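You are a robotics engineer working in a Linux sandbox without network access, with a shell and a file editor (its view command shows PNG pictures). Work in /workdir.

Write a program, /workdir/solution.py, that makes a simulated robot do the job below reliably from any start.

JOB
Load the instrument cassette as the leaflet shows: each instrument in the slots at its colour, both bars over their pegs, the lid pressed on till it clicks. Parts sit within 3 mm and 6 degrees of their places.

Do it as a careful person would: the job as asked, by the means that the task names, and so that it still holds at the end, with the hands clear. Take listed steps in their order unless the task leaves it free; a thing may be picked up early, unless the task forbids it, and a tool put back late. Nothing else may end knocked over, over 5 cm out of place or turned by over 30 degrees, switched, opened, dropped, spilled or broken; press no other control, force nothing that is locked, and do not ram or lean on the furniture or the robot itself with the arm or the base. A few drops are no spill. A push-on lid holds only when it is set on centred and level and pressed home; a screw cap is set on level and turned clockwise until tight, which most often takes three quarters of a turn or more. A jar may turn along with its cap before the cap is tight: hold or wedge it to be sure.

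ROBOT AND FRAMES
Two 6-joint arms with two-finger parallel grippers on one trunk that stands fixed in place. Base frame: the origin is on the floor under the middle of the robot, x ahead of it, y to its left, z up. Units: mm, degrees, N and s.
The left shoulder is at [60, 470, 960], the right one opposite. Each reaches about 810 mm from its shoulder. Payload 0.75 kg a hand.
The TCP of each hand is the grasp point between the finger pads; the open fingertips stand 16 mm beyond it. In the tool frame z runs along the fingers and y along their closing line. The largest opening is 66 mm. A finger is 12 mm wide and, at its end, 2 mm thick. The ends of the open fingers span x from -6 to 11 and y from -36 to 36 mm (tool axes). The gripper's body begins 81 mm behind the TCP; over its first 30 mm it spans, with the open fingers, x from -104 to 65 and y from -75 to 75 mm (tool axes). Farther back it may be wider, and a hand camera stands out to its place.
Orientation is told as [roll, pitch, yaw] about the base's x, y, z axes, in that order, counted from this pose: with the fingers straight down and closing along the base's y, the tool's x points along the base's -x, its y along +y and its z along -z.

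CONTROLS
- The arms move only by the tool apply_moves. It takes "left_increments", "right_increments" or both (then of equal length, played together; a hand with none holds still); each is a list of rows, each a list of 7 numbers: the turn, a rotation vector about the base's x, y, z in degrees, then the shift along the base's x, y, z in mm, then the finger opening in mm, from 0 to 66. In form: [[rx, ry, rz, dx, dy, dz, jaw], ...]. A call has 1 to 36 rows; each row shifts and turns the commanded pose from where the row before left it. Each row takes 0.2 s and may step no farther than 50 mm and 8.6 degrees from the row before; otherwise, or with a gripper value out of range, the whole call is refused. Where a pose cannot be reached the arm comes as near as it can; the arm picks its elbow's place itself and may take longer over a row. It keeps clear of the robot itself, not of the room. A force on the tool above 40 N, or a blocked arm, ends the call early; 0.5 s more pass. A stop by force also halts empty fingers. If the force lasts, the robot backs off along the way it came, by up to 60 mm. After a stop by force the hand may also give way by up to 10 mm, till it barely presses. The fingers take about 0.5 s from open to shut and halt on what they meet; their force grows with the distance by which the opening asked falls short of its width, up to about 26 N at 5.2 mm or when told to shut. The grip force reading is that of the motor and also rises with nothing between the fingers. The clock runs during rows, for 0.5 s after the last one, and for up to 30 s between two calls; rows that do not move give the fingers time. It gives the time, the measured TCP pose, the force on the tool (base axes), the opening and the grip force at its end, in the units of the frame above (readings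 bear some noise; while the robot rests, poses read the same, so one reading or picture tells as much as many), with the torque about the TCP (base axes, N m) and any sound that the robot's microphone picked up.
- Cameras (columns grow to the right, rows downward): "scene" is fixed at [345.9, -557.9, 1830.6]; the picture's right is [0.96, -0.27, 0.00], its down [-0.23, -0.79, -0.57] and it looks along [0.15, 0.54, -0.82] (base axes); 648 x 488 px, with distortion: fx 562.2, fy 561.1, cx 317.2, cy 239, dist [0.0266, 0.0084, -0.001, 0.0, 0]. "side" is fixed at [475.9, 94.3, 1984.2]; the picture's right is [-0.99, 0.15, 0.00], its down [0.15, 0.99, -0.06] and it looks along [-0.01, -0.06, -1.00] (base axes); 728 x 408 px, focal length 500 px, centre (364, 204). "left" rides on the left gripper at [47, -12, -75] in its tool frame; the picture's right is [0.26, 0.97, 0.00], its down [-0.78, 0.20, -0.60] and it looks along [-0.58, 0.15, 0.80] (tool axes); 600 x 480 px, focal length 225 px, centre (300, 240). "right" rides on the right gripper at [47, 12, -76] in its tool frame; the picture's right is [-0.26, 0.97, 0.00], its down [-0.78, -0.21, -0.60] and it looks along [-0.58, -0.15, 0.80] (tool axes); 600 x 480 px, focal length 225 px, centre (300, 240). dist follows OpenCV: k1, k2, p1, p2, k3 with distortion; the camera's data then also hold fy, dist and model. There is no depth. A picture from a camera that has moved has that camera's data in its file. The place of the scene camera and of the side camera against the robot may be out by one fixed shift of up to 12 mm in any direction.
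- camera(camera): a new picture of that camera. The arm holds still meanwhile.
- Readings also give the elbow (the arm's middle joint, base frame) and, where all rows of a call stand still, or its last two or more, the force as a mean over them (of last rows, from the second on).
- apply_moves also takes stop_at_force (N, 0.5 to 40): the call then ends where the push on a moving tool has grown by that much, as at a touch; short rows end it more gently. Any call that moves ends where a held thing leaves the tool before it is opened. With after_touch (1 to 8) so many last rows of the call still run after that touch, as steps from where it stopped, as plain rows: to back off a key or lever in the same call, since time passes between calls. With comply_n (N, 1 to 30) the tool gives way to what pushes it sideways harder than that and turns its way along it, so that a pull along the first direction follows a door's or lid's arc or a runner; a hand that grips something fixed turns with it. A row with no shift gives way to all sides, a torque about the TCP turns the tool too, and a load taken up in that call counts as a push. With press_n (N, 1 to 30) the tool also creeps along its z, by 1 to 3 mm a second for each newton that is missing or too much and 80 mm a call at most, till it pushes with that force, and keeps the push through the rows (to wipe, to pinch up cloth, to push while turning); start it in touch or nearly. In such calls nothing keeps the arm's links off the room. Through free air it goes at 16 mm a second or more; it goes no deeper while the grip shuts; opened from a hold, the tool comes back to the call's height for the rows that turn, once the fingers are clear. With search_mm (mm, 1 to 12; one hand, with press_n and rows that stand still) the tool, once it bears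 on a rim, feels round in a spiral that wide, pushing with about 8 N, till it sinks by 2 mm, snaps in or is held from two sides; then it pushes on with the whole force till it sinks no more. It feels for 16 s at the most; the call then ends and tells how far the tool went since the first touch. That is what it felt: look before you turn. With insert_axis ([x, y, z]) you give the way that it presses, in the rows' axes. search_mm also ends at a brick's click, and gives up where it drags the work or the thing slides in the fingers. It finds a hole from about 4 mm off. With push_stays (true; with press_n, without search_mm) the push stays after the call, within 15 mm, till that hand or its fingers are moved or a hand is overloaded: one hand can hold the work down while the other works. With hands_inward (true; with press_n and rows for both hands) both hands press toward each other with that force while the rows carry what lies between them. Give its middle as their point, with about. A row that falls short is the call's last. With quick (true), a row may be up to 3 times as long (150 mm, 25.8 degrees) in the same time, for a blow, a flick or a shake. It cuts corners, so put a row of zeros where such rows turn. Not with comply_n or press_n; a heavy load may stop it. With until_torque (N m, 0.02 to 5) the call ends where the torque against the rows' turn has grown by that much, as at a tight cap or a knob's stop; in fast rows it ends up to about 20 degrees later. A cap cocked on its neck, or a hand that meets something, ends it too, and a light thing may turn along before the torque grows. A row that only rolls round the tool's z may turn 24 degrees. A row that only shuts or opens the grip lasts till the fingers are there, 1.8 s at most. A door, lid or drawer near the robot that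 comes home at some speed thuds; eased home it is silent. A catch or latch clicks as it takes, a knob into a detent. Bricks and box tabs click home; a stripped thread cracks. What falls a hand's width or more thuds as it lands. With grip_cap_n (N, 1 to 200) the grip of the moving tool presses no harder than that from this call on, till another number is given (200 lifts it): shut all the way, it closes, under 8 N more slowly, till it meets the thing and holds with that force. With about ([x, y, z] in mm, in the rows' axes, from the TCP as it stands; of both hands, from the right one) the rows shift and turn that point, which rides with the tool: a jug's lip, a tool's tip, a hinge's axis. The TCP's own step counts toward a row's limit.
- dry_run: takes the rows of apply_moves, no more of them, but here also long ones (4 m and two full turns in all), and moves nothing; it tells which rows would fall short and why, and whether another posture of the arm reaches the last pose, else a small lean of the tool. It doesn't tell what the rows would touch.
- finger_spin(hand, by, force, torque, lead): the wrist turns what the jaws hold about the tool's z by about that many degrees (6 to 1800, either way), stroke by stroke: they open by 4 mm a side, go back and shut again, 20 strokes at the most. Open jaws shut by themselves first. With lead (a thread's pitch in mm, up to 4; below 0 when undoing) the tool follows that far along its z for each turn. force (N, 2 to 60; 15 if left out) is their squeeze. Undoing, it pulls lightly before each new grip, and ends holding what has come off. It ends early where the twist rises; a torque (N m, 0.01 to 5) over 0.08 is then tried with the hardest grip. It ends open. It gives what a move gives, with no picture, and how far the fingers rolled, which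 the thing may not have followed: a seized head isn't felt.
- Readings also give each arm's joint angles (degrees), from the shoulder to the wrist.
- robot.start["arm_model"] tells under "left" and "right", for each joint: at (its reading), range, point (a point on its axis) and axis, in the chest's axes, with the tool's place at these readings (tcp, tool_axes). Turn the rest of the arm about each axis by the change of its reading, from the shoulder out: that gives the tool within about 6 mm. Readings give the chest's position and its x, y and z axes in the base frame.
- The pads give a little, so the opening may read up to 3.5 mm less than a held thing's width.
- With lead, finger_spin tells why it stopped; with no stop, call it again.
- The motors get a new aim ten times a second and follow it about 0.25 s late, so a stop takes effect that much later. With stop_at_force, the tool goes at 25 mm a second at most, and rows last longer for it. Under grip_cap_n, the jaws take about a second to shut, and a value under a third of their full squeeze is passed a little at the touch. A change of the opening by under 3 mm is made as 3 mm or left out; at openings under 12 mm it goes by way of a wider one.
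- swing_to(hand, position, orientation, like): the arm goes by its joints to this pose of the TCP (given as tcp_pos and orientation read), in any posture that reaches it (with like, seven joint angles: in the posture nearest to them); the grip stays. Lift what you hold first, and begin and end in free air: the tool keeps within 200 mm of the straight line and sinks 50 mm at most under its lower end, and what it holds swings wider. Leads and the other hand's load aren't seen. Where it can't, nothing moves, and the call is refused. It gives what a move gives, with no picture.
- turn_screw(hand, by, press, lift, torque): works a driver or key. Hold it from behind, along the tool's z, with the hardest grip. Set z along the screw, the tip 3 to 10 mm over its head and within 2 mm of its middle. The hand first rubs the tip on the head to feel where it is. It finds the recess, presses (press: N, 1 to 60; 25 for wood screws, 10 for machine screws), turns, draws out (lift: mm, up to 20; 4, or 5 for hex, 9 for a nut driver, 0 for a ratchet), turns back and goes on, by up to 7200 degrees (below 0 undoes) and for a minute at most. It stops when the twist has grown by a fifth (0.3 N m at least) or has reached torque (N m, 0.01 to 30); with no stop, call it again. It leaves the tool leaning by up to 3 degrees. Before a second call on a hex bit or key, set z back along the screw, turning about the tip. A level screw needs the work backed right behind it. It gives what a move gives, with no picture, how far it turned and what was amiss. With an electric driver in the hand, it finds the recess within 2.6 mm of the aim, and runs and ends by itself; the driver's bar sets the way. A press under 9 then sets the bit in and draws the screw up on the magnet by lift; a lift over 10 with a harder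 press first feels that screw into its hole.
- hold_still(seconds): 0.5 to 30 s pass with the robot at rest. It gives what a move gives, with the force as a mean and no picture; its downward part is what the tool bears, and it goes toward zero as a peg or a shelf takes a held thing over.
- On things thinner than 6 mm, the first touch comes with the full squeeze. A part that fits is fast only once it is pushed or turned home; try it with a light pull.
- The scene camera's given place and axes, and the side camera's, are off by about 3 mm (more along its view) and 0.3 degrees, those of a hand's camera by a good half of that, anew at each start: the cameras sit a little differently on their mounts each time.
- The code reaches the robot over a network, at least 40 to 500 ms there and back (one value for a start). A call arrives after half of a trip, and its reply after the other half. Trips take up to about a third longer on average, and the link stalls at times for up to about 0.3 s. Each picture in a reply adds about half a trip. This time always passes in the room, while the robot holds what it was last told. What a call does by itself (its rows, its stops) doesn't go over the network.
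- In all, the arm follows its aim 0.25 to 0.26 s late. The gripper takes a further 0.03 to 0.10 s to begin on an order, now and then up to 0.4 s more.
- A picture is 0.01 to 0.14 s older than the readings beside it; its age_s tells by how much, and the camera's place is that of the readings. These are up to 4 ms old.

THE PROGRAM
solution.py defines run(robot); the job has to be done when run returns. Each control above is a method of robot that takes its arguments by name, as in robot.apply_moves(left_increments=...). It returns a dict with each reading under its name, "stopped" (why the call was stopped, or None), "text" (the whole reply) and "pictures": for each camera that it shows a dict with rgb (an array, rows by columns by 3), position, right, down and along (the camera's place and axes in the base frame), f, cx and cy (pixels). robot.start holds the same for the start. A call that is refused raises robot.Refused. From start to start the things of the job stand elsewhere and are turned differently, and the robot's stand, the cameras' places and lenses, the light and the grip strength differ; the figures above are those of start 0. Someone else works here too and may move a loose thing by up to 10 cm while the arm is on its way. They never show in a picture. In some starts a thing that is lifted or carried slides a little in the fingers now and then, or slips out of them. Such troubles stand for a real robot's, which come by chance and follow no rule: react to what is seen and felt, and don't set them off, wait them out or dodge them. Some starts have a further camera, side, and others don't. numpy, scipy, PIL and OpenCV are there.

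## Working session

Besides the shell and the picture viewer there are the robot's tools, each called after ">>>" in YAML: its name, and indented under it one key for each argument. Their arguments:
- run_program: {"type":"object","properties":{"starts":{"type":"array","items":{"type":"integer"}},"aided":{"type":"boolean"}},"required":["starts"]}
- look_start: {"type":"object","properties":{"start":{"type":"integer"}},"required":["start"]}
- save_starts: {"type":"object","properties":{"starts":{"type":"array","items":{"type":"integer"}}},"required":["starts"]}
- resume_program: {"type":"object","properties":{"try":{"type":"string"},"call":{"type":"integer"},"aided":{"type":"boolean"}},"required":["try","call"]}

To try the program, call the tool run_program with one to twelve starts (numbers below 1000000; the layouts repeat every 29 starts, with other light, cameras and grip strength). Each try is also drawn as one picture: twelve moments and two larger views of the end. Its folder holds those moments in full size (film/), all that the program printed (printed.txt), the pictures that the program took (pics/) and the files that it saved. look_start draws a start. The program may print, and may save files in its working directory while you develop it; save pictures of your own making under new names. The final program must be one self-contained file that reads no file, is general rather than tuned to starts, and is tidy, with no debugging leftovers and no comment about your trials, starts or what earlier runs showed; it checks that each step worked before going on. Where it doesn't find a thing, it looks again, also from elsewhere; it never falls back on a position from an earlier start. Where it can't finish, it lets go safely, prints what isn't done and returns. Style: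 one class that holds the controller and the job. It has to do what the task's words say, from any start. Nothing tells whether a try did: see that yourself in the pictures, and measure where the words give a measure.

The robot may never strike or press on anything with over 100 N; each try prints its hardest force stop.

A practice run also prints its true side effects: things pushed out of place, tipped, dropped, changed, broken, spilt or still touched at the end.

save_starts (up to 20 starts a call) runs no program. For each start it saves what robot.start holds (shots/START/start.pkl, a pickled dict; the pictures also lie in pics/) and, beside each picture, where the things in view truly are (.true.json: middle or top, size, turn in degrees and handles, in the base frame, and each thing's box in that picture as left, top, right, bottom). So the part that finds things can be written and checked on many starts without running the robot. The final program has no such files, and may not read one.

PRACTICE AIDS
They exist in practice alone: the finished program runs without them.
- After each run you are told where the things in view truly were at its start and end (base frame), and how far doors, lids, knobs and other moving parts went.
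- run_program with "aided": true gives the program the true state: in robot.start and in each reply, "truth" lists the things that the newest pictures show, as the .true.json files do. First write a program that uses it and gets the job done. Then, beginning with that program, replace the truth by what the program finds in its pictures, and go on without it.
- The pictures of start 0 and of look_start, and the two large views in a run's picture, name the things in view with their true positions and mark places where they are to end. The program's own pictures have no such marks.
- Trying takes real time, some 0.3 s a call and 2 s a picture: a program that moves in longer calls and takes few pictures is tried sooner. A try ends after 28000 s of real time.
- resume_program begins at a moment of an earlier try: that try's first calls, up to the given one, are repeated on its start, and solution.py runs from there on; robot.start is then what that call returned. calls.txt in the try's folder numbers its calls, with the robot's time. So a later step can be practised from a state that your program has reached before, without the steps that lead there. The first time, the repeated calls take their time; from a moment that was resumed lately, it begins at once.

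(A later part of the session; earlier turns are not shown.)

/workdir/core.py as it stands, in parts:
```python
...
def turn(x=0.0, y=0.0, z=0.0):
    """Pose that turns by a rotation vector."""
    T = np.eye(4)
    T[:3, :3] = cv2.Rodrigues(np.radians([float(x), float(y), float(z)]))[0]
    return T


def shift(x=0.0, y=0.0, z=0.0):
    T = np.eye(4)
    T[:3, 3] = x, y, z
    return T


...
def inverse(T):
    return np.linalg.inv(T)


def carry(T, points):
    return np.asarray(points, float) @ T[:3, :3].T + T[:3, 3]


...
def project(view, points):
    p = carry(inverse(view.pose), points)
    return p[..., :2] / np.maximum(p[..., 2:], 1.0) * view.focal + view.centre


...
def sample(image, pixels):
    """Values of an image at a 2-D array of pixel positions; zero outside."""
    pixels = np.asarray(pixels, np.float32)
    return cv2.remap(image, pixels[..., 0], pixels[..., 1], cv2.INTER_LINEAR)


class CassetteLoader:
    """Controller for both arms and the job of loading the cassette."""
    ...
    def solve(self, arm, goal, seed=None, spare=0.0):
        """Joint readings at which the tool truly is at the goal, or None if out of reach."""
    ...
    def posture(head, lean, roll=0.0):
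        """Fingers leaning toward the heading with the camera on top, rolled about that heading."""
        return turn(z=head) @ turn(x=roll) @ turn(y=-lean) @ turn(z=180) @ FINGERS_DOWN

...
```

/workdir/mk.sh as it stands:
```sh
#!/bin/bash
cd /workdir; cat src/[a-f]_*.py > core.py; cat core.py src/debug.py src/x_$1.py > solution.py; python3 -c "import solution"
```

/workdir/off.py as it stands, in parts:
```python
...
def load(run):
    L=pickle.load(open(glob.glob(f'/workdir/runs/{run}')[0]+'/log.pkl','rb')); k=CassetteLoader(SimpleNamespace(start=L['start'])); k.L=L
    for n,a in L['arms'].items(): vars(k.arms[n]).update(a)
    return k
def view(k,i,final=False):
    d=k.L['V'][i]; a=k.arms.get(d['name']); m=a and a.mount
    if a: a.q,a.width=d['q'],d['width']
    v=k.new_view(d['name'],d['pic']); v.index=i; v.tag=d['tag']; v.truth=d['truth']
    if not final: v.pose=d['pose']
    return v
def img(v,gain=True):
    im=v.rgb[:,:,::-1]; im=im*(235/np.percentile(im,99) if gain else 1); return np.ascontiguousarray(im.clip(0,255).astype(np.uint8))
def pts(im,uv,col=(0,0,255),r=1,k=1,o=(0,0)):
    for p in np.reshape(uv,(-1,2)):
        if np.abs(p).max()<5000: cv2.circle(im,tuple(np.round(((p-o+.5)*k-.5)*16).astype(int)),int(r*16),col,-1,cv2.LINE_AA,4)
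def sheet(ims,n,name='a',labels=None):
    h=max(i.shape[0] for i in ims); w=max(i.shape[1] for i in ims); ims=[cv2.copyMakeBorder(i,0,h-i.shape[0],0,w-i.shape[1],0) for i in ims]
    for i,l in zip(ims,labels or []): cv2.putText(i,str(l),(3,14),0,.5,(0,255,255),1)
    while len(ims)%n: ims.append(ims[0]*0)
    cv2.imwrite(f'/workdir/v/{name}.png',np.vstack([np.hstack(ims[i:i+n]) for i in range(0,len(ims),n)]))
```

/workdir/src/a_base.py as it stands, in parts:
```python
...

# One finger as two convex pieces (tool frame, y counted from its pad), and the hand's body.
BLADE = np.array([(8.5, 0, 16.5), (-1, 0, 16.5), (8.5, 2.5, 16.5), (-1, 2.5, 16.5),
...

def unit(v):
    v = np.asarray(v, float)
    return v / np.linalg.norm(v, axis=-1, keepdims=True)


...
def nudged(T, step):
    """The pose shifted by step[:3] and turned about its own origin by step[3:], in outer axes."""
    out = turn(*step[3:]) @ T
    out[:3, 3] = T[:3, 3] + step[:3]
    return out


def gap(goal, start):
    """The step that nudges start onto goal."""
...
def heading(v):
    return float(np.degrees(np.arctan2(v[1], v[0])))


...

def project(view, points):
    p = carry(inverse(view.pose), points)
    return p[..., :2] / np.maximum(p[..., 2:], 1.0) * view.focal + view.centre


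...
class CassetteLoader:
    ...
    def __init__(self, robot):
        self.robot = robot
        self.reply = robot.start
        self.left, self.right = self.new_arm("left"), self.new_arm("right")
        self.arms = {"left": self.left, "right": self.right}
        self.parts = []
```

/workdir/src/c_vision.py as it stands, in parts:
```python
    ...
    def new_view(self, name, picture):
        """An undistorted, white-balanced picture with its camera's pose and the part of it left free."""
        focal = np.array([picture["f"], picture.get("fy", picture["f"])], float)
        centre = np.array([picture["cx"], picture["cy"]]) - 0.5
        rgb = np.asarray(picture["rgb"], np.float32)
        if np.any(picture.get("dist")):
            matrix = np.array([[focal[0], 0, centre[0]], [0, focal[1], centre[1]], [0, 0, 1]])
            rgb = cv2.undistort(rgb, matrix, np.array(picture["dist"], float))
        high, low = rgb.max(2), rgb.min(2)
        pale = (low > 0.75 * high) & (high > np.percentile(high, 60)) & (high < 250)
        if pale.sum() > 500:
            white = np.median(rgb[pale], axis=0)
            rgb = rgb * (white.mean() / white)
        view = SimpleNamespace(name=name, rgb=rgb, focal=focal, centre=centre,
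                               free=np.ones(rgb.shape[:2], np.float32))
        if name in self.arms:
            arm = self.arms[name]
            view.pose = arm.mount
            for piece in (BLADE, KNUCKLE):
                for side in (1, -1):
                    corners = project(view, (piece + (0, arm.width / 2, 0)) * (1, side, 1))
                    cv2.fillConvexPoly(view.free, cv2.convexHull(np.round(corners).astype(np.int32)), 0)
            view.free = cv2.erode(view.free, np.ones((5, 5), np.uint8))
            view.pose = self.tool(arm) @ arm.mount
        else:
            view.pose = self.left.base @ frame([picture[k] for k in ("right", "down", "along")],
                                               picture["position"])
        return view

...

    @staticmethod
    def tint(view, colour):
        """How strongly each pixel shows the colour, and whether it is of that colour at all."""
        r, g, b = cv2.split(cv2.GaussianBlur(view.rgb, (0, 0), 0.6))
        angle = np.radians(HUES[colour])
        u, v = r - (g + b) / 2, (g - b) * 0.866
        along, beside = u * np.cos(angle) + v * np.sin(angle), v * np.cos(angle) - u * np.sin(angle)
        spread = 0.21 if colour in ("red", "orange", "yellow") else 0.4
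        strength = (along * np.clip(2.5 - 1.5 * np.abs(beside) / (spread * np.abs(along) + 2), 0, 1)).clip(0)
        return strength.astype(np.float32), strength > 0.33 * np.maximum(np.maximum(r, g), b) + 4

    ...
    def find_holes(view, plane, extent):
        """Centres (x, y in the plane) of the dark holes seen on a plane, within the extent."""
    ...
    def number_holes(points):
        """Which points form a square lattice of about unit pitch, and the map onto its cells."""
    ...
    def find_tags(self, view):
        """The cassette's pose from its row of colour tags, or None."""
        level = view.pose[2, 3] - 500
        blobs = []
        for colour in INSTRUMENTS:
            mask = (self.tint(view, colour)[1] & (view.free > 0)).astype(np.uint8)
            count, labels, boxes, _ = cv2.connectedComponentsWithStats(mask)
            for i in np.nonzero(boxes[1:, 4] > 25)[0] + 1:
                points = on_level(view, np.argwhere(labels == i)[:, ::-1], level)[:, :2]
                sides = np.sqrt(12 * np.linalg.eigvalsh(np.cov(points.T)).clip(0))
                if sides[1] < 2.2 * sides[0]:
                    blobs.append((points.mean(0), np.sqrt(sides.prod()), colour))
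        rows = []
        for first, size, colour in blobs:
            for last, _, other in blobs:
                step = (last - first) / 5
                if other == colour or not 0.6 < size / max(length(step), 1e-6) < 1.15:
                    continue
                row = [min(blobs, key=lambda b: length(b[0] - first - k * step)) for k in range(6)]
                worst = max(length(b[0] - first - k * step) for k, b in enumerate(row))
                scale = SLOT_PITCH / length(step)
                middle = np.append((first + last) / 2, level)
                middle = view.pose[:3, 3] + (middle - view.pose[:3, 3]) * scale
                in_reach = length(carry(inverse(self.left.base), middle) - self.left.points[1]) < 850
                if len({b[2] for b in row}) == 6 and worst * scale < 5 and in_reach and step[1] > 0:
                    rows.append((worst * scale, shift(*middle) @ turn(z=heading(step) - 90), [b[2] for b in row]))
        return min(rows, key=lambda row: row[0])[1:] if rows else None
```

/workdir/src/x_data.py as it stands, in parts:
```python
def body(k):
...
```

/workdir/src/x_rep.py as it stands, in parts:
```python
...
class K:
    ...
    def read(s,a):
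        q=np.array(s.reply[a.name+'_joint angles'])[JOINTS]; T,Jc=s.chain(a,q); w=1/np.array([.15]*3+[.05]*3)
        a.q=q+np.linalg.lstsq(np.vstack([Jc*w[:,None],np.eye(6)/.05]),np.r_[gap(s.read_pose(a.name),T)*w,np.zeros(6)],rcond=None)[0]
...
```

View /workdir/v/a.png

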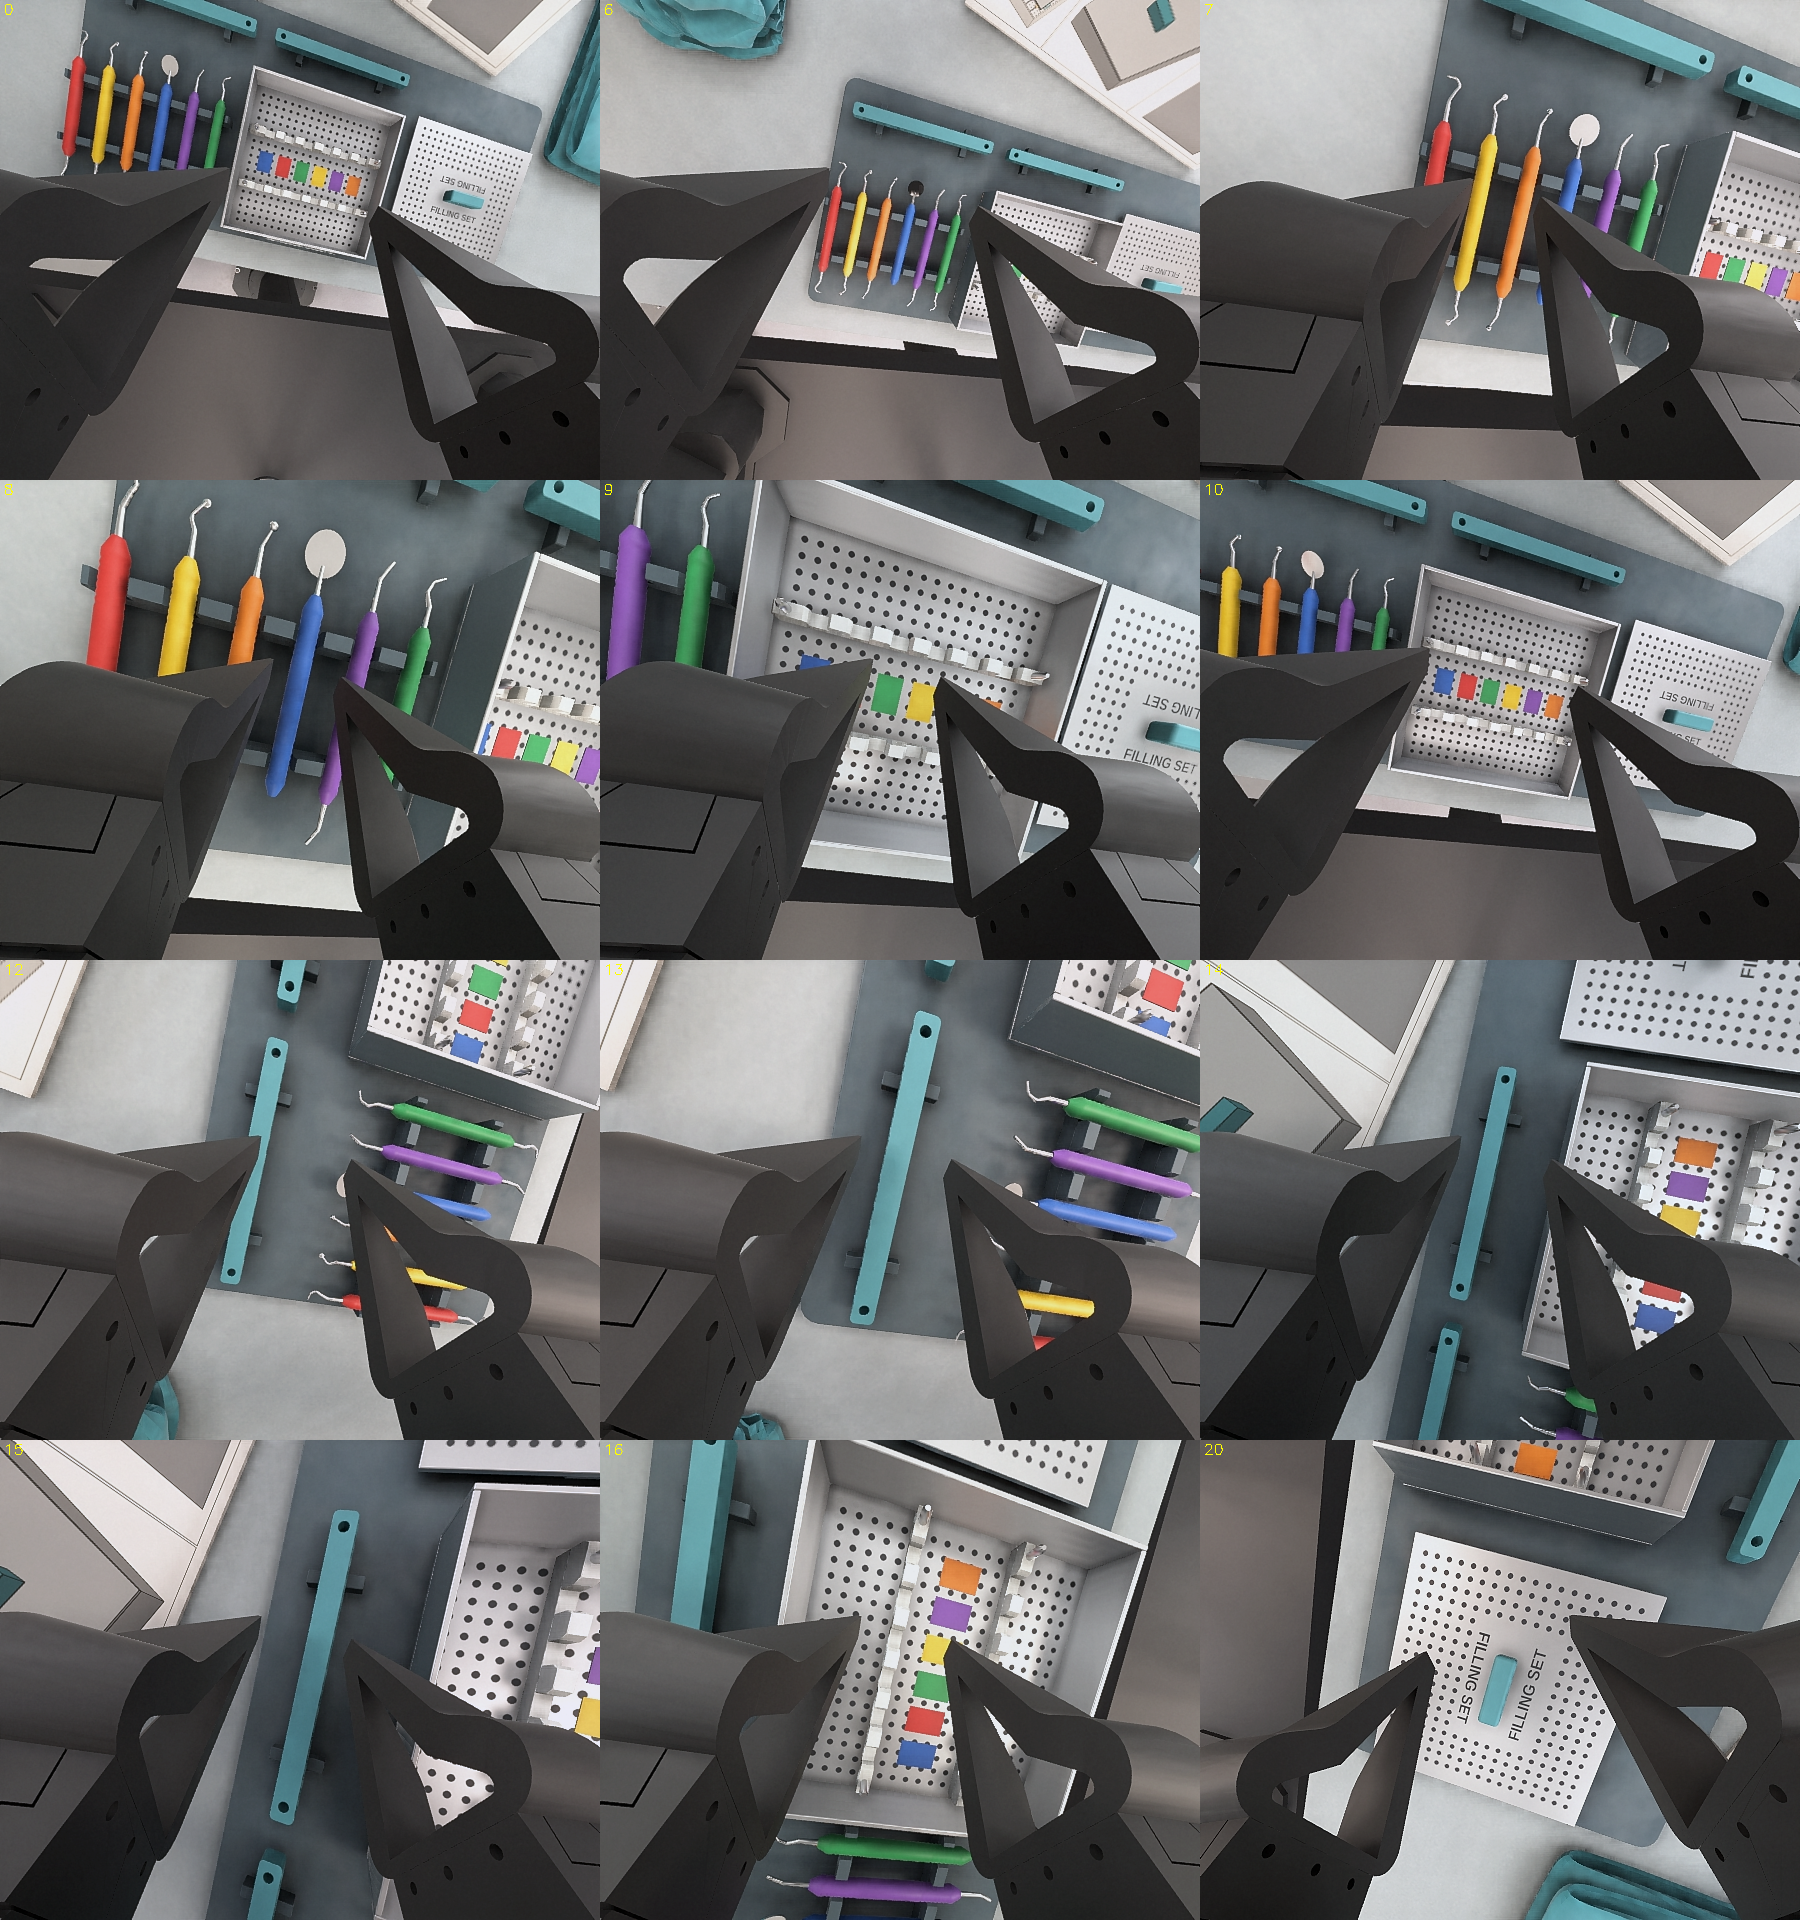

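```bash
cd /workdir && cat > lay.py <<'E'
from core import *
import pickle,json
np.set_printoptions(linewidth=200,precision=2,suppress=True)
def layout(n):
    st=pickle.load(open(f'/workdir/shots/{n}/start.pkl','rb')); k=CassetteLoader(SimpleNamespace(start=st))
    import glob
    T={t['name']:t for f in glob.glob(f'/workdir/shots/{n}/pics/000_*.true.json') for t in json.load(open(f))['things']}
    C=T.get('instrument cassette',dict(centre=[548,113],yaw=-89)); W=shift(*C['centre'][:2],913.5)@turn(z=C['yaw']+90)
    for a in k.arms.values(): a.base=inverse(W)
    k.C=C; k.T=T; k.W=W
    return k
E
cat > u2.py <<'E'
from lay import *
k=layout(0); a=k.left; print('hand',carry(inverse(a.home),a.points[4]),a.limits, a.points)
for n in range(29):
    k=layout(n); a=k.left; out=[]
    def need(arm,p,head,rolls,lean):
        for r in rolls:
            if any(k.solve(arm,shift(*p)@k.posture(head,l,r),spare=3) is not None for l in lean): return r
    L=(15,25,35,42)
    print(n,k.C['centre'][:2],k.C['yaw']+90,'barfar c/+35/+65',[need(a,(145,-7+d,14),-90,range(0,60,3),L) for d in(0,35,65)],'near',need(a,(145,193,14),-90,range(0,60,3),L),
      'place',[need(a,(34,d,30),-90,range(0,60,3),L) for d in(0,35,65)],'lidL',need(a,(0,0,60),-90,range(0,60,3),L),'lidR',[need(k.right,(0,y,70),90,range(0,-60,-3),L) for y in(0,-40,-80,-221)],
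      'orange',need(a,(0,-62,20),0,range(0,-60,-3),L))
E
python3 u2.py
```

```text
hand [  -0.08   -0.06 -199.74] [[-175.  175.]
 [-104.   70.]
 [   2.  178.]
 [-175.  175.]
 [-105.  126.]
 [-175.  175.]] [[  60.   469.9  911.8]
 [  60.   469.9  959.9]
 [ 118.9  400.9 1252. ]
 [ 242.3  256.3 1314.1]
 [ 304.   184.  1345.2]
 [ 302.6  185.7 1240.5]]
0 [484.0, 46.0] 4.0 barfar c/+35/+65 [24, 15, 9] near 0 place [0, 0, 0] lidL 0 lidR [-9, 0, 0, 0] orange 0
1 [457.0, 101.0] 8.0 barfar c/+35/+65 [0, 0, 0] near 0 place [0, 0, 0] lidL 0 lidR [-21, -9, 0, 0] orange 0
2 [422.0, 43.0] -3.0 barfar c/+35/+65 [9, 3, 0] near 0 place [0, 0, 0] lidL 0 lidR [0, 0, 0, 0] orange 0
3 [477.0, 63.0] -6.0 barfar c/+35/+65 [30, 24, 21] near 12 place [0, 0, 0] lidL 0 lidR [-3, 0, 0, 0] orange 0
4 [470.0, 117.0] 12.0 barfar c/+35/+65 [0, 0, 0] near 0 place [0, 0, 0] lidL 0 lidR [-33, -21, -12, 0] orange 0
5 [459.0, 115.0] 12.0 barfar c/+35/+65 [0, 0, 0] near 0 place [0, 0, 0] lidL 0 lidR [-27, -18, -9, 0] orange 0
6 [447.0, 103.0] 10.0 barfar c/+35/+65 [0, 0, 0] near 0 place [0, 0, 0] lidL 0 lidR [-18, -9, 0, 0] orange 0
7 [468.0, 28.0] 4.0 barfar c/+35/+65 [21, 12, 6] near 0 place [0, 0, 0] lidL 0 lidR [0, 0, 0, 0] orange -3
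8 [498.0, 114.0] 15.0 barfar c/+35/+65 [3, 0, 0] near 0 place [0, 0, 0] lidL 0 lidR [-42, -33, -24, -9] orange 0
9 [431.0, 30.0] -7.0 barfar c/+35/+65 [21, 15, 9] near 0 place [0, 0, 0] lidL 0 lidR [0, 0, 0, 0] orange 0
10 [471.0, 40.0] -3.0 barfar c/+35/+65 [30, 21, 18] near 3 place [0, 0, 0] lidL 0 lidR [0, 0, 0, 0] orange 0
11 [508.0, 131.0] 7.0 barfar c/+35/+65 [15, 9, 3] near 0 place [0, 0, 0] lidL 0 lidR [-48, -33, -24, 0] orange 0
12 [440.0, 45.0] -3.0 barfar c/+35/+65 [15, 9, 3] near 0 place [0, 0, 0] lidL 0 lidR [0, 0, 0, 0] orange 0
13 [484.0, 38.0] -11.0 barfar c/+35/+65 [42, 39, 33] near 24 place [0, 0, 0] lidL 0 lidR [0, 0, 0, 0] orange 0
14 [469.0, 113.0] 10.0 barfar c/+35/+65 [0, 0, 0] near 0 place [0, 0, 0] lidL 0 lidR [-30, -18, -9, 0] orange 0
15 [408.0, 111.0] 4.0 barfar c/+35/+65 [0, 0, 0] near 0 place [0, 0, 0] lidL 0 lidR [-6, 0, 0, 0] orange 0
16 [463.0, -1.0] -7.0 barfar c/+35/+65 [42, 33, 27] near 12 place [0, 0, 0] lidL 0 lidR [0, 0, 0, 0] orange -3
17 [490.0, 61.0] -6.0 barfar c/+35/+65 [33, 30, 24] near 15 place [0, 0, 0] lidL 0 lidR [-9, 0, 0, 0] orange 0
18 [463.0, 106.0] 10.0 barfar c/+35/+65 [0, 0, 0] near 0 place [0, 0, 0] lidL 0 lidR [-24, -15, -3, 0] orange 0
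19 [411.0, 28.0] -4.0 barfar c/+35/+65 [12, 3, 0] near 0 place [0, 0, 0] lidL 0 lidR [0, 0, 0, 0] orange 0
20 [451.0, 9.0] -5.0 barfar c/+35/+65 [30, 24, 18] near 3 place [0, 0, 0] lidL 0 lidR [0, 0, 0, 0] orange 0
21 [439.0, 57.0] -2.0 barfar c/+35/+65 [12, 6, 0] near 0 place [0, 0, 0] lidL 0 lidR [0, 0, 0, 0] orange 0
22 [431.0, 48.0] -7.0 barfar c/+35/+65 [18, 12, 6] near 0 place [0, 0, 0] lidL 0 lidR [0, 0, 0, 0] orange 0
23 [548, 113] 1 barfar c/+35/+65 [39, 33, 30] near 21 place [0, 0, 0] lidL 0 lidR [-57, -39, -24, 0] orange 0
24 [495.0, 24.0] -5.0 barfar c/+35/+65 [45, 36, 33] near 18 place [0, 0, 0] lidL 0 lidR [0, 0, 0, 0] orange 0
25 [451.0, 42.0] -4.0 barfar c/+35/+65 [21, 15, 12] near 0 place [0, 0, 0] lidL 0 lidR [0, 0, 0, 0] orange 0
26 [466.0, 33.0] -10.0 barfar c/+35/+65 [36, 30, 27] near 18 place [0, 0, 0] lidL 0 lidR [0, 0, 0, 0] orange 0
27 [431.0, 53.0] 8.0 barfar c/+35/+65 [0, 0, 0] near 0 place [0, 0, 0] lidL 0 lidR [0, 0, 0, 0] orange 0
28 [507.0, 118.0] 13.0 barfar c/+35/+65 [9, 0, 0] near 0 place [0, 0, 0] lidL 0 lidR [-45, -33, -27, -6] orange 0
```

```bash
cd /workdir && cat > u3.py <<'E'
from off import *
k=load('011_start2')
ims=[]
for i in (20,21):
    v=view(k,i); G=shift(20,-221,6.5)
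    steps=np.arange(-120,120,.33); px=project(v,carry(G,np.stack(np.meshgrid(steps,steps,[0.]),-1)[:,:,0])); im=sample(img(v),px)
    p=k.find_holes(v,G,110); pts(im,(p+120)/.33,r=2); ims.append(im)
    used,m=k.number_holes(p/9.5); c=np.round(cv2.perspectiveTransform(p[None,used]/9.5,m)[0]).astype(int); c-=c.min(0); M=np.zeros(c.max(0)[::-1]+1,int); M[c[:,1],c[:,0]]=1
    print('\n'.join(''.join('.#'[x] for x in r) for r in M)); print(p[used].min(0),p[used].max(0))
sheet(ims,2)
E
python3 u3.py; ls v runs/005_start2 runs/002_start1 runs/004_start2 | head -80
```

```text
......############
......############
.....#############
.....#############
.....#.......#####
.....#.......#####
.....#.......#####
.....#.......#####
.....#.......#####
#....#.......####.
##...#.......###..
###.##.......##...
######.......#....
######............
#############.....
############......
#############.....
##############....
[-73.09 -85.42] [88.88 76.07]
.#############....
.#############....
..############....
..###########.....
...###............
...###............
....##............
....##............
.....#............
.....#............
######.......#####
######.......#####
######.......#####
######.......#####
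##################
##################
##################
##################
[-72.97 -75.53] [94.81 92.37]
runs/002_start1:
pics

runs/004_start2:
calls.txt
film
film.png
log.pkl
pics
printed.txt
solution.py

runs/005_start2:
calls.txt
film
film.png
log.pkl
pics
printed.txt
solution.py

v:
D.pkl
a.png
b.png
core_dbg.py
m1.png
```

View /workdir/v/a.png

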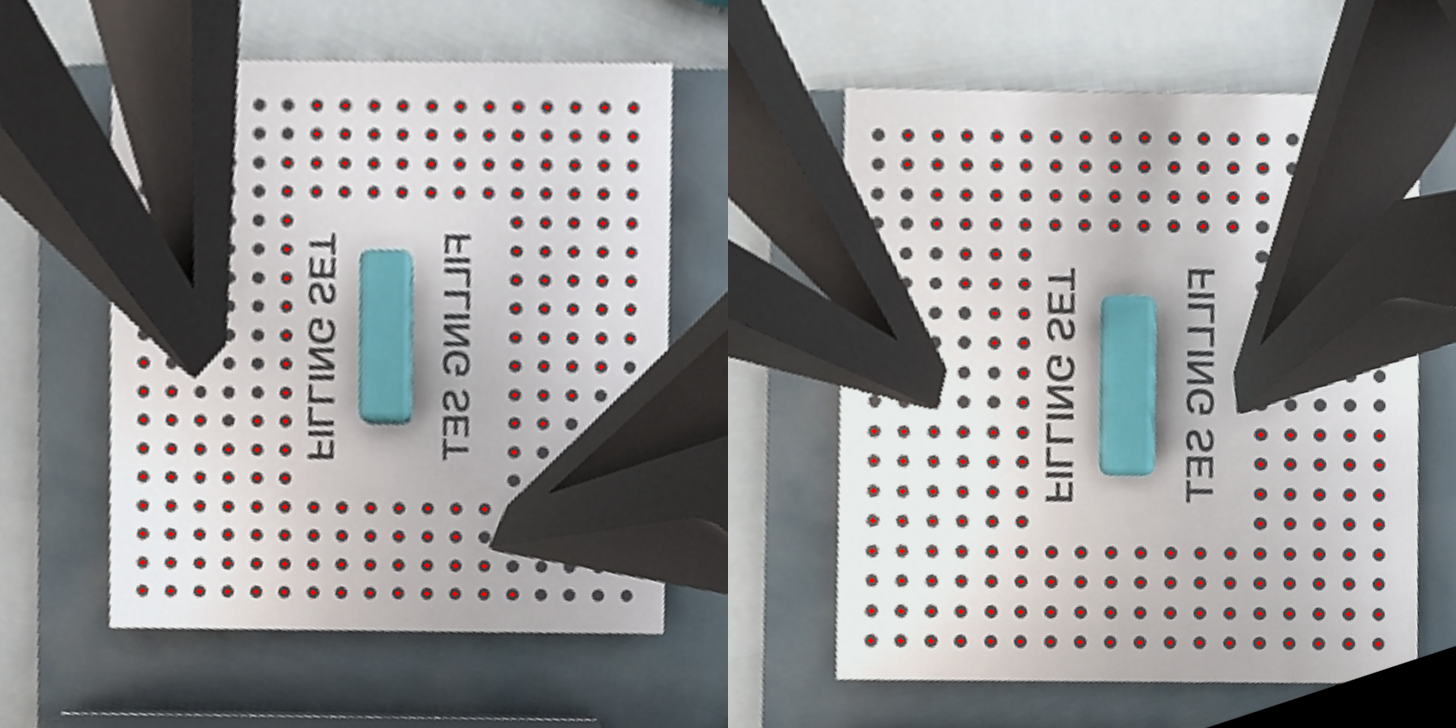

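```bash
cd /workdir && cat > u4.py <<'E'
from off import *
import os
L=pickle.load(open('runs/005_start2/log.pkl','rb')); print(type(L), L.keys() if isinstance(L,dict) else len(L))
fs=sorted(glob.glob('runs/005_start2/pics/*.png'))+sorted(glob.glob('runs/004_start2/pics/*.png')); print(len(fs))
ims=[cv2.resize(cv2.imread(f),(200,160),interpolation=cv2.INTER_AREA) for f in fs]
sheet(ims,8,labels=[f[5:8]+os.path.basename(f)[:-4] for f in fs])
E
python3 u4.py
```

```text
<class 'list'> 26
49
```

View /workdir/v/a.png

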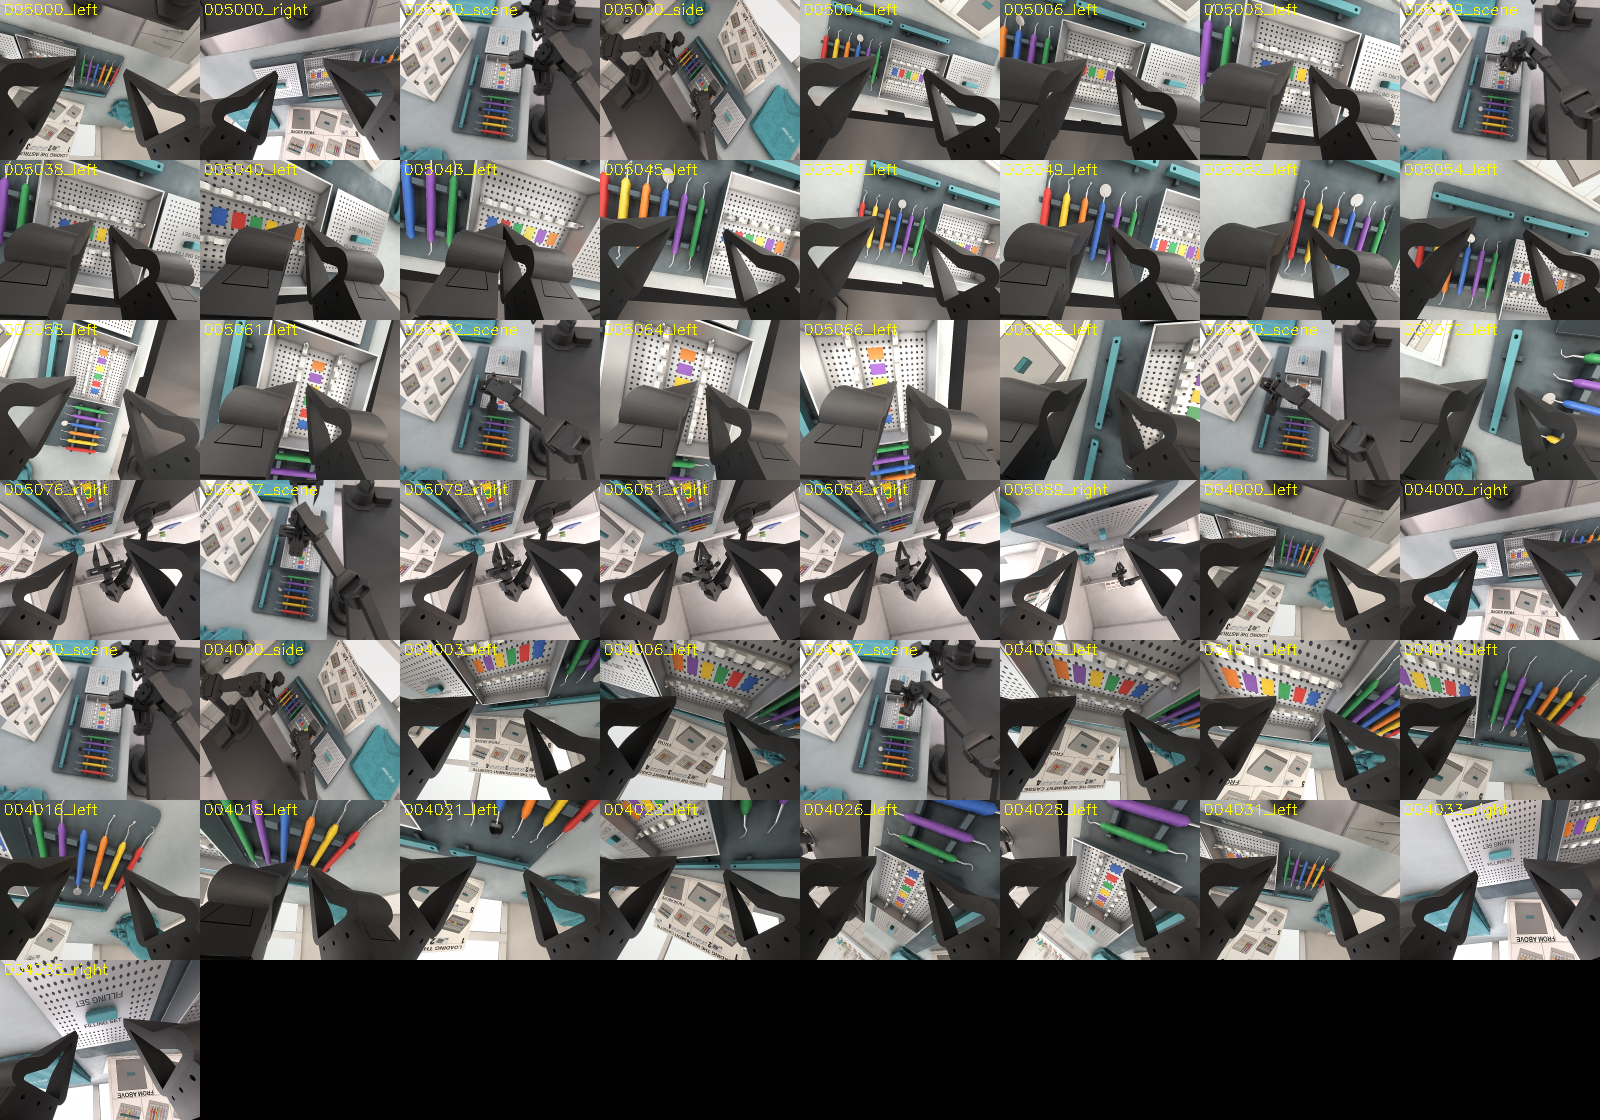

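```bash
cd /workdir && python3 - <<'E'
import re
s=open('src/a_base.py').read()
a=s.index('# One finger as two'); b=s.index('def unit(')
s=s[:a]+'''# The hand in the tool's frame: a finger as two convex pieces (y counted from its pad), and the body.
BLADE = np.array([(-1, 0, 16.5), (8.5, 0, 16.5), (-1, 2.5, 16.5), (8.5, 2.5, 16.5),
                  (-20, 7.5, -55), (20.5, 5, -40), (-20, 25, -55), (21, 23, -38)])
KNUCKLE = np.array([(x, y, z) for y in (6, 26) for x, z in
                    [(20, -39), (25, -43), (27, -50), (25, -57), (20, -72), (-20, -72), (-21, -57)]])
BODY = [((-104, -22, -135), (-60, 22, -96)), ((-20, -75, -105), (20, 75, -81)),
        ((-60, -35, -200), (45, 35, -90)), ((35, -25, -100), (65, 25, -63))]
PAD = np.array([3.7, 0.0, 11.0])

# The cassette.
HUES = dict(green=135, red=0, blue=220, orange=22, purple=275, yellow=47, teal=183)
INSTRUMENTS = ["green", "red", "blue", "orange", "purple", "yellow"]
HOLE_PITCH = 9.5
FLOOR_HOLES = np.array([(i - 8.5, j - 8.5, 0) for i in range(18) for j in range(18)]) * HOLE_PITCH + (-0.75, 1.25, 0)
LID_HOLES = FLOOR_HOLES[(np.abs(FLOOR_HOLES[:, 0] - 4) > 33) | (np.abs(FLOOR_HOLES[:, 1]) > 48)]
SLOT_PITCH = 25.0
RIM = np.array([93.0, 95.0, 32.5])
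COMB_X, COMB_TOP, PEG_Y, PEG_TOP = 34.0, 17.0, 79.0, 27.5
BOARD = -5.5

# The parts, each with its x along its length: half sizes of what is gripped (of the lid, the handle).
HALF = dict(instrument=np.array([55, 5.5, 5.5]), bar=np.array([88, 7, 5.0]), lid=np.array([25, 7.5, 8.0]))


'''+s[b:]
s=s.replace('''def project(view''','''def block(low, high):
    """The eight corners of a box."""
    return np.array([(x, y, z) for z in (low[2], high[2]) for y in (low[1], high[1]) for x in (low[0], high[0])], float)


def filled(corners, counts):
    """A lattice of points through a solid with eight corners, with so many points along x, y and z."""
    x, y, z = (np.linspace((1, 0), (0, 1), count) for count in counts)
    return np.einsum("ak,bj,ci,kjid->abcd", z, y, x, np.reshape(corners, (2, 2, 2, 3))).reshape(-1, 3)


def project(view''')
s=s.replace('''        self.parts = []
''','''        self.cassette = np.eye(4)
        self.slots = {}
        self.parts = []
''')
open('src/a_base.py','w').write(s)

s=open('src/c_vision.py').read()
s=s.replace('''focal=focal, centre=centre,
                               free''','''focal=focal, centre=centre, tints={},
                               free''')
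a=s.index('        r, g, b = cv2.split'); b=s.index('    @staticmethod\n    def find_holes')
s=s[:a]+'''        if colour not in view.tints:
            r, g, b = cv2.split(cv2.GaussianBlur(view.rgb, (0, 0), 0.6))
            angle = np.radians(HUES[colour])
            u, v = r - (g + b) / 2, (g - b) * 0.866
            along, beside = u * np.cos(angle) + v * np.sin(angle), v * np.cos(angle) - u * np.sin(angle)
            spread = 0.21 if colour in ("red", "orange", "yellow") else 0.4
            strength = (along * np.clip(2.5 - 1.5 * np.abs(beside) / (spread * np.abs(along) + 2), 0, 1)).clip(0)
            bright = np.maximum(np.maximum(r, g), b)
            view.tints[colour] = ((strength / (bright + 60)).astype(np.float32),
                                  (strength > 0.33 * bright + 4).astype(np.float32) * view.free)
        return view.tints[colour]

'''+s[b:]
s=s.replace('''            mask = (self.tint(view, colour)[1] & (view.free > 0)).astype(np.uint8)
''','''            mask = self.tint(view, colour)[1].astype(np.uint8)
''')
open('src/c_vision.py','w').write(s)
E
cat > src/d_parts.py <<'E'

    # ---------------------------------------------------------------- finding the parts

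    @staticmethod
    def new_part(name, kind, colour, home):
        half = HALF[kind]
        if kind == "instrument":
            ring = np.exp(2j * np.pi * np.arange(20) / 20)
            hull = np.array([(x, radius * c.real, radius * c.imag) for c in ring
                             for x, radius in [(-55, 3), (-45, 5.5), (45, 5.5), (55, 3)]])
        else:
            hull = np.vstack([block(-half + cut, half - cut) for cut in 1 - np.eye(3)])
        return SimpleNamespace(name=name, kind=kind, colour=colour, half=half, hull=hull, home=home,
                               pose=None, done=False)

    def search(self, view, part, near, radius):
        """Rough pose of the best match for the part's coloured body within the radius, or None."""
        long, wide = part.half[:2]
        steps = np.arange(-radius - long, radius + long + 1, 2.0)
        grid = np.stack(np.meshgrid(steps, steps, [0.0]), -1)[:, :, 0] + near[:3, 3]
        pixels = project(view, grid)
        coloured, free = sample(self.tint(view, part.colour)[1], pixels), sample(view.free, pixels)
        for other in self.parts:
            if other is not part and other.colour == part.colour and other.pose is not None:
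                coloured[np.all(np.abs(carry(inverse(other.pose), grid)[..., :2]) < other.half[:2] + 4, -1)] = 0
        distance = np.linalg.norm(grid - near[:3, 3], axis=-1)
        penalty = np.where(distance > radius, 9, 0.1 * distance / radius)
        span = np.arange(-int(long / 2) - 6, int(long / 2) + 7) * 2.0
        best = 0.4, None
        for angle in heading(near[:, 0]) + np.arange(-90, 90, 3):
            local = np.abs((span[None] + 1j * span[:, None]) * np.exp(-1j * np.radians(angle)))
            spot = (span[None] + 1j * span[:, None]) * np.exp(-1j * np.radians(angle))
            outside = np.maximum(np.abs(spot.real) - long, np.abs(spot.imag) - wide)
            core, flank = (outside < -1).astype(np.float32), (np.abs(outside - 8) < 3).astype(np.float32)
            score = (cv2.filter2D(2 * coloured - free, -1, core / core.sum(), borderType=cv2.BORDER_CONSTANT)
                     - cv2.filter2D(coloured, -1, flank / flank.sum(), borderType=cv2.BORDER_CONSTANT) - penalty)
            at = np.unravel_index(score.argmax(), score.shape)
            if score[at] > best[0]:
                best = score[at], shift(*grid[at]) @ turn(z=angle)
        return best[1]

    def trace(self, view, part, pose, reach):
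        """Points of the part's outline at this pose, and the colour edges found within reach (mm) of them."""
        corners = project(view, carry(pose, part.hull))
        ring = cv2.convexHull(corners.astype(np.float32), returnPoints=False)[:, 0]
        sides = corners[np.roll(ring, -1)] - corners[ring]
        ends = np.cumsum(np.linalg.norm(sides, axis=1))
        marks = np.linspace(0, ends[-1], 300, endpoint=False)
        side = np.searchsorted(ends, marks, "right")
        back = ((ends[side] - marks) / np.linalg.norm(sides[side], axis=1))[:, None]
        points = part.hull[ring[side]] * back + part.hull[np.roll(ring, -1)[side]] * (1 - back)
        pixels, normals = project(view, carry(pose, points)), unit(sides[side][:, ::-1] * (1, -1))
        limit = np.maximum(reach * view.focal[0] / carry(inverse(view.pose) @ pose, points)[:, 2:].clip(30), 2.0)
        offsets = np.arange(-limit.max() - 2, limit.max() + 2.1, 0.5)
        probes = pixels[:, None] + normals[:, None] * offsets[:, None]
        profile, free = sample(self.tint(view, part.colour)[0], probes), sample(view.free, probes) > 0.99
        fall = (profile[:, :-4] - profile[:, 4:]) * free[:, :-4] * free[:, 4:]
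        offsets, rows = offsets[2:-2], np.arange(len(points))
        at = np.argmax(fall * (np.abs(offsets) < limit) * (1 - 0.3 * (offsets / limit) ** 2), 1).clip(1, len(offsets) - 2)
        before, peak, after = (fall[rows, at + k] for k in (-1, 0, 1))
        found = (peak > 0.06) & (peak >= before) & (peak >= after) & (before > 0) & (after > 0)
        edge = offsets[at] + 0.25 * (after - before) / np.maximum(2 * peak - before - after, 1e-6)
        visible = sample(view.free, pixels[None])[0] > 0.99
        return points[found], (pixels + normals * edge[:, None])[found], normals[found], visible.sum()

    def fit_outline(self, view, part, guess, doubts):
        """The part's pose from its outline, or None; doubts are in its own axes (mm, degrees)."""
        def posed(x):
            return guess @ nudged(np.eye(4), x[:6])

        def misfit(x):
            errors = np.sum((project(view, carry(posed(x), points)) - edges) * normals, 1) + x[6]
            return np.sign(errors) * softness * np.sqrt(np.log1p((errors / softness) ** 2))

        x = np.zeros(7)
        for reach, softness in [(7, 3.0), (4, 1.5), (2, 0.7), (1.2, 0.5)]:
            points, edges, normals, visible = self.trace(view, part, posed(x), reach)
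            if len(points) < 40:
                return None
            x = least_squares(lambda x: np.concatenate([misfit(x), x / np.append(doubts, 0.15)]), x, method="lm",
                              xtol=1e-4, ftol=1e-4).x
        self.last_fit = (len(points), int(np.sum(np.abs(misfit(x)) < 0.6)), int(visible), round(x[6], 2)), edges
        return posed(x) if np.sum(np.abs(misfit(x)) < 0.6) > max(40, 0.45 * visible) else None
E
sed -i '/local = np.abs((span/d' src/d_parts.py; mv src/d_plan.py src/e_plan.py; ./mk.sh data
cat > u5.py <<'E'
from off import *
import time
for r in sys.argv[1:]:
  k=load(r); ims=[]
  for i in (0,6,7,8,12,13,14,15):
    v=view(k,i); im=img(v); print(r,i,v.tag)
    P=[(k.new_part(c,'instrument',c,None),shift(0,127+31*j,11.5)) for j,c in enumerate(['green','purple','blue','orange','yellow','red'])]+[(k.new_part('bar','bar','teal',None),shift(145,y,7.5)@turn(z=-90)) for y in(193,-7)]
    for p,T in P:
        t=time.time(); g=k.search(v,p,shift(9,5,-4)@T,40); t1=time.time()-t
        if g is None: continue
        f=k.fit_outline(v,p,g,[8,8,8,3,3,8]); t2=time.time()-t-t1
        print('  ',p.name.ljust(7),gap(g,T)[[0,1,5]],None if f is None else gap(f,T),k.last_fit[0],round(t1,2),round(t2,2)); pts(im,k.last_fit[1],(255,255,255),.5)
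    ims.append(im)
  sheet(ims[2:],3)
E
python3 u5.py 011_start2
```

```text
011_start2 0 
011_start2 6 over
   green   [ 0. -2.  0.] [-0.49 -0.82  2.3  -0.56 -1.46  0.35] (201, 195, 300, np.float64(0.4)) 0.12 0.02
   purple  [ 0. -2.  0.] [-0.29 -1.29  0.48  0.52 -2.05  0.29] (197, 192, 300, np.float64(0.46)) 0.12 0.02
   blue    [ 0. -2.  0.] [ 0.06 -0.92  1.71  0.14 -2.03  0.31] (192, 186, 300, np.float64(0.51)) 0.12 0.02
   orange  [2. 0. 0.] [ 3.78 -0.8   7.53 -0.89 -1.83  0.23] (177, 155, 300, np.float64(0.55)) 0.12 0.02
   yellow  [2. 0. 0.] [-0.28 -1.5  11.25  0.77 -2.33 -0.17] (189, 170, 300, np.float64(0.63)) 0.11 0.02
   red     [0. 0. 0.] [-0.21 -1.43  4.02  0.03 -2.1  -0.53] (177, 169, 300, np.float64(0.53)) 0.11 0.02
011_start2 7 inst
   green   [ 2. -6.  3.] [-1.77  0.48  2.08 -0.3  -1.16  1.26] (96, 90, 130, np.float64(0.1)) 0.11 0.01
   orange  [ 2. -2.  0.] None (145, 118, 300, np.float64(0.25)) 0.12 0.03
   yellow  [ 2. -2.  0.] None (135, 112, 268, np.float64(0.11)) 0.12 0.02
011_start2 8 inst
   purple  [ 0. -2.  0.] [-1.1  -1.54 -2.1  -0.29 -2.94  0.95] (152, 138, 198, np.float64(0.26)) 0.12 0.02
   blue    [ 2. -2.  0.] [-0.11 -1.07 -2.21 -1.83 -0.36  0.05] (203, 196, 300, np.float64(0.34)) 0.12 0.02
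   yellow  [ 4.  4. -3.] [-4.47 -4.17  9.46 -0.02  1.41  0.39] (119, 114, 136, np.float64(0.07)) 0.12 0.02
   red     [4. 0. 3.] [-1.09 -2.33  2.38  0.4   2.54  2.01] (140, 123, 159, np.float64(0.04)) 0.12 0.02
011_start2 12 bar
   green   [-2. -2.  0.] [ 3.58  0.89  4.38 -0.63 -2.11  0.73] (240, 217, 300, np.float64(0.13)) 0.12 0.02
011_start2 13 bar
   green   [-4. -2.  0.] [ 0.08 -0.81  0.46 -0.01  2.09 -0.84] (187, 175, 263, np.float64(0.01)) 0.12 0.03
   blue    [-6.  0.  0.] [ 2.41 -0.47  0.64  0.41  0.15 -0.27] (168, 126, 231, np.float64(0.06)) 0.12 0.02
011_start2 14 bar
   bar     [1. 1. 0.] [-0.71 -5.77  6.53 -1.99  1.47 -0.45] (123, 122, 153, np.float64(0.08)) 0.18 0.01
   bar     [1. 1. 0.] [ 0.36  0.52  1.67 -0.38  4.36 -0.11] (252, 250, 300, np.float64(0.21)) 0.18 0.01
011_start2 15 bar
   bar     [1. 1. 0.] [ 0.29  0.48  1.49 -0.27  4.03 -0.01] (267, 264, 300, np.float64(0.16)) 0.18 0.01
```

```bash
cd /workdir && cat > u6.py <<'E'
from off import *
k=load(sys.argv[1]); ims=[]
for i,cs in ((8,['blue','purple','orange','red','yellow','green']),(13,['teal']),(7,['blue','purple','orange','red','yellow','green'])):
    v=view(k,i); S=sum(k.tint(v,c)[0] for c in cs); M=sum(k.tint(v,c)[1] for c in cs)
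    ims+=[img(v),cv2.cvtColor((S*400).clip(0,255).astype(np.uint8),8),cv2.cvtColor((M*180+v.free*60).clip(0,255).astype(np.uint8),8)]
sheet(ims,3)
E
python3 u6.py 011_start2
```

```text
(no output)
```

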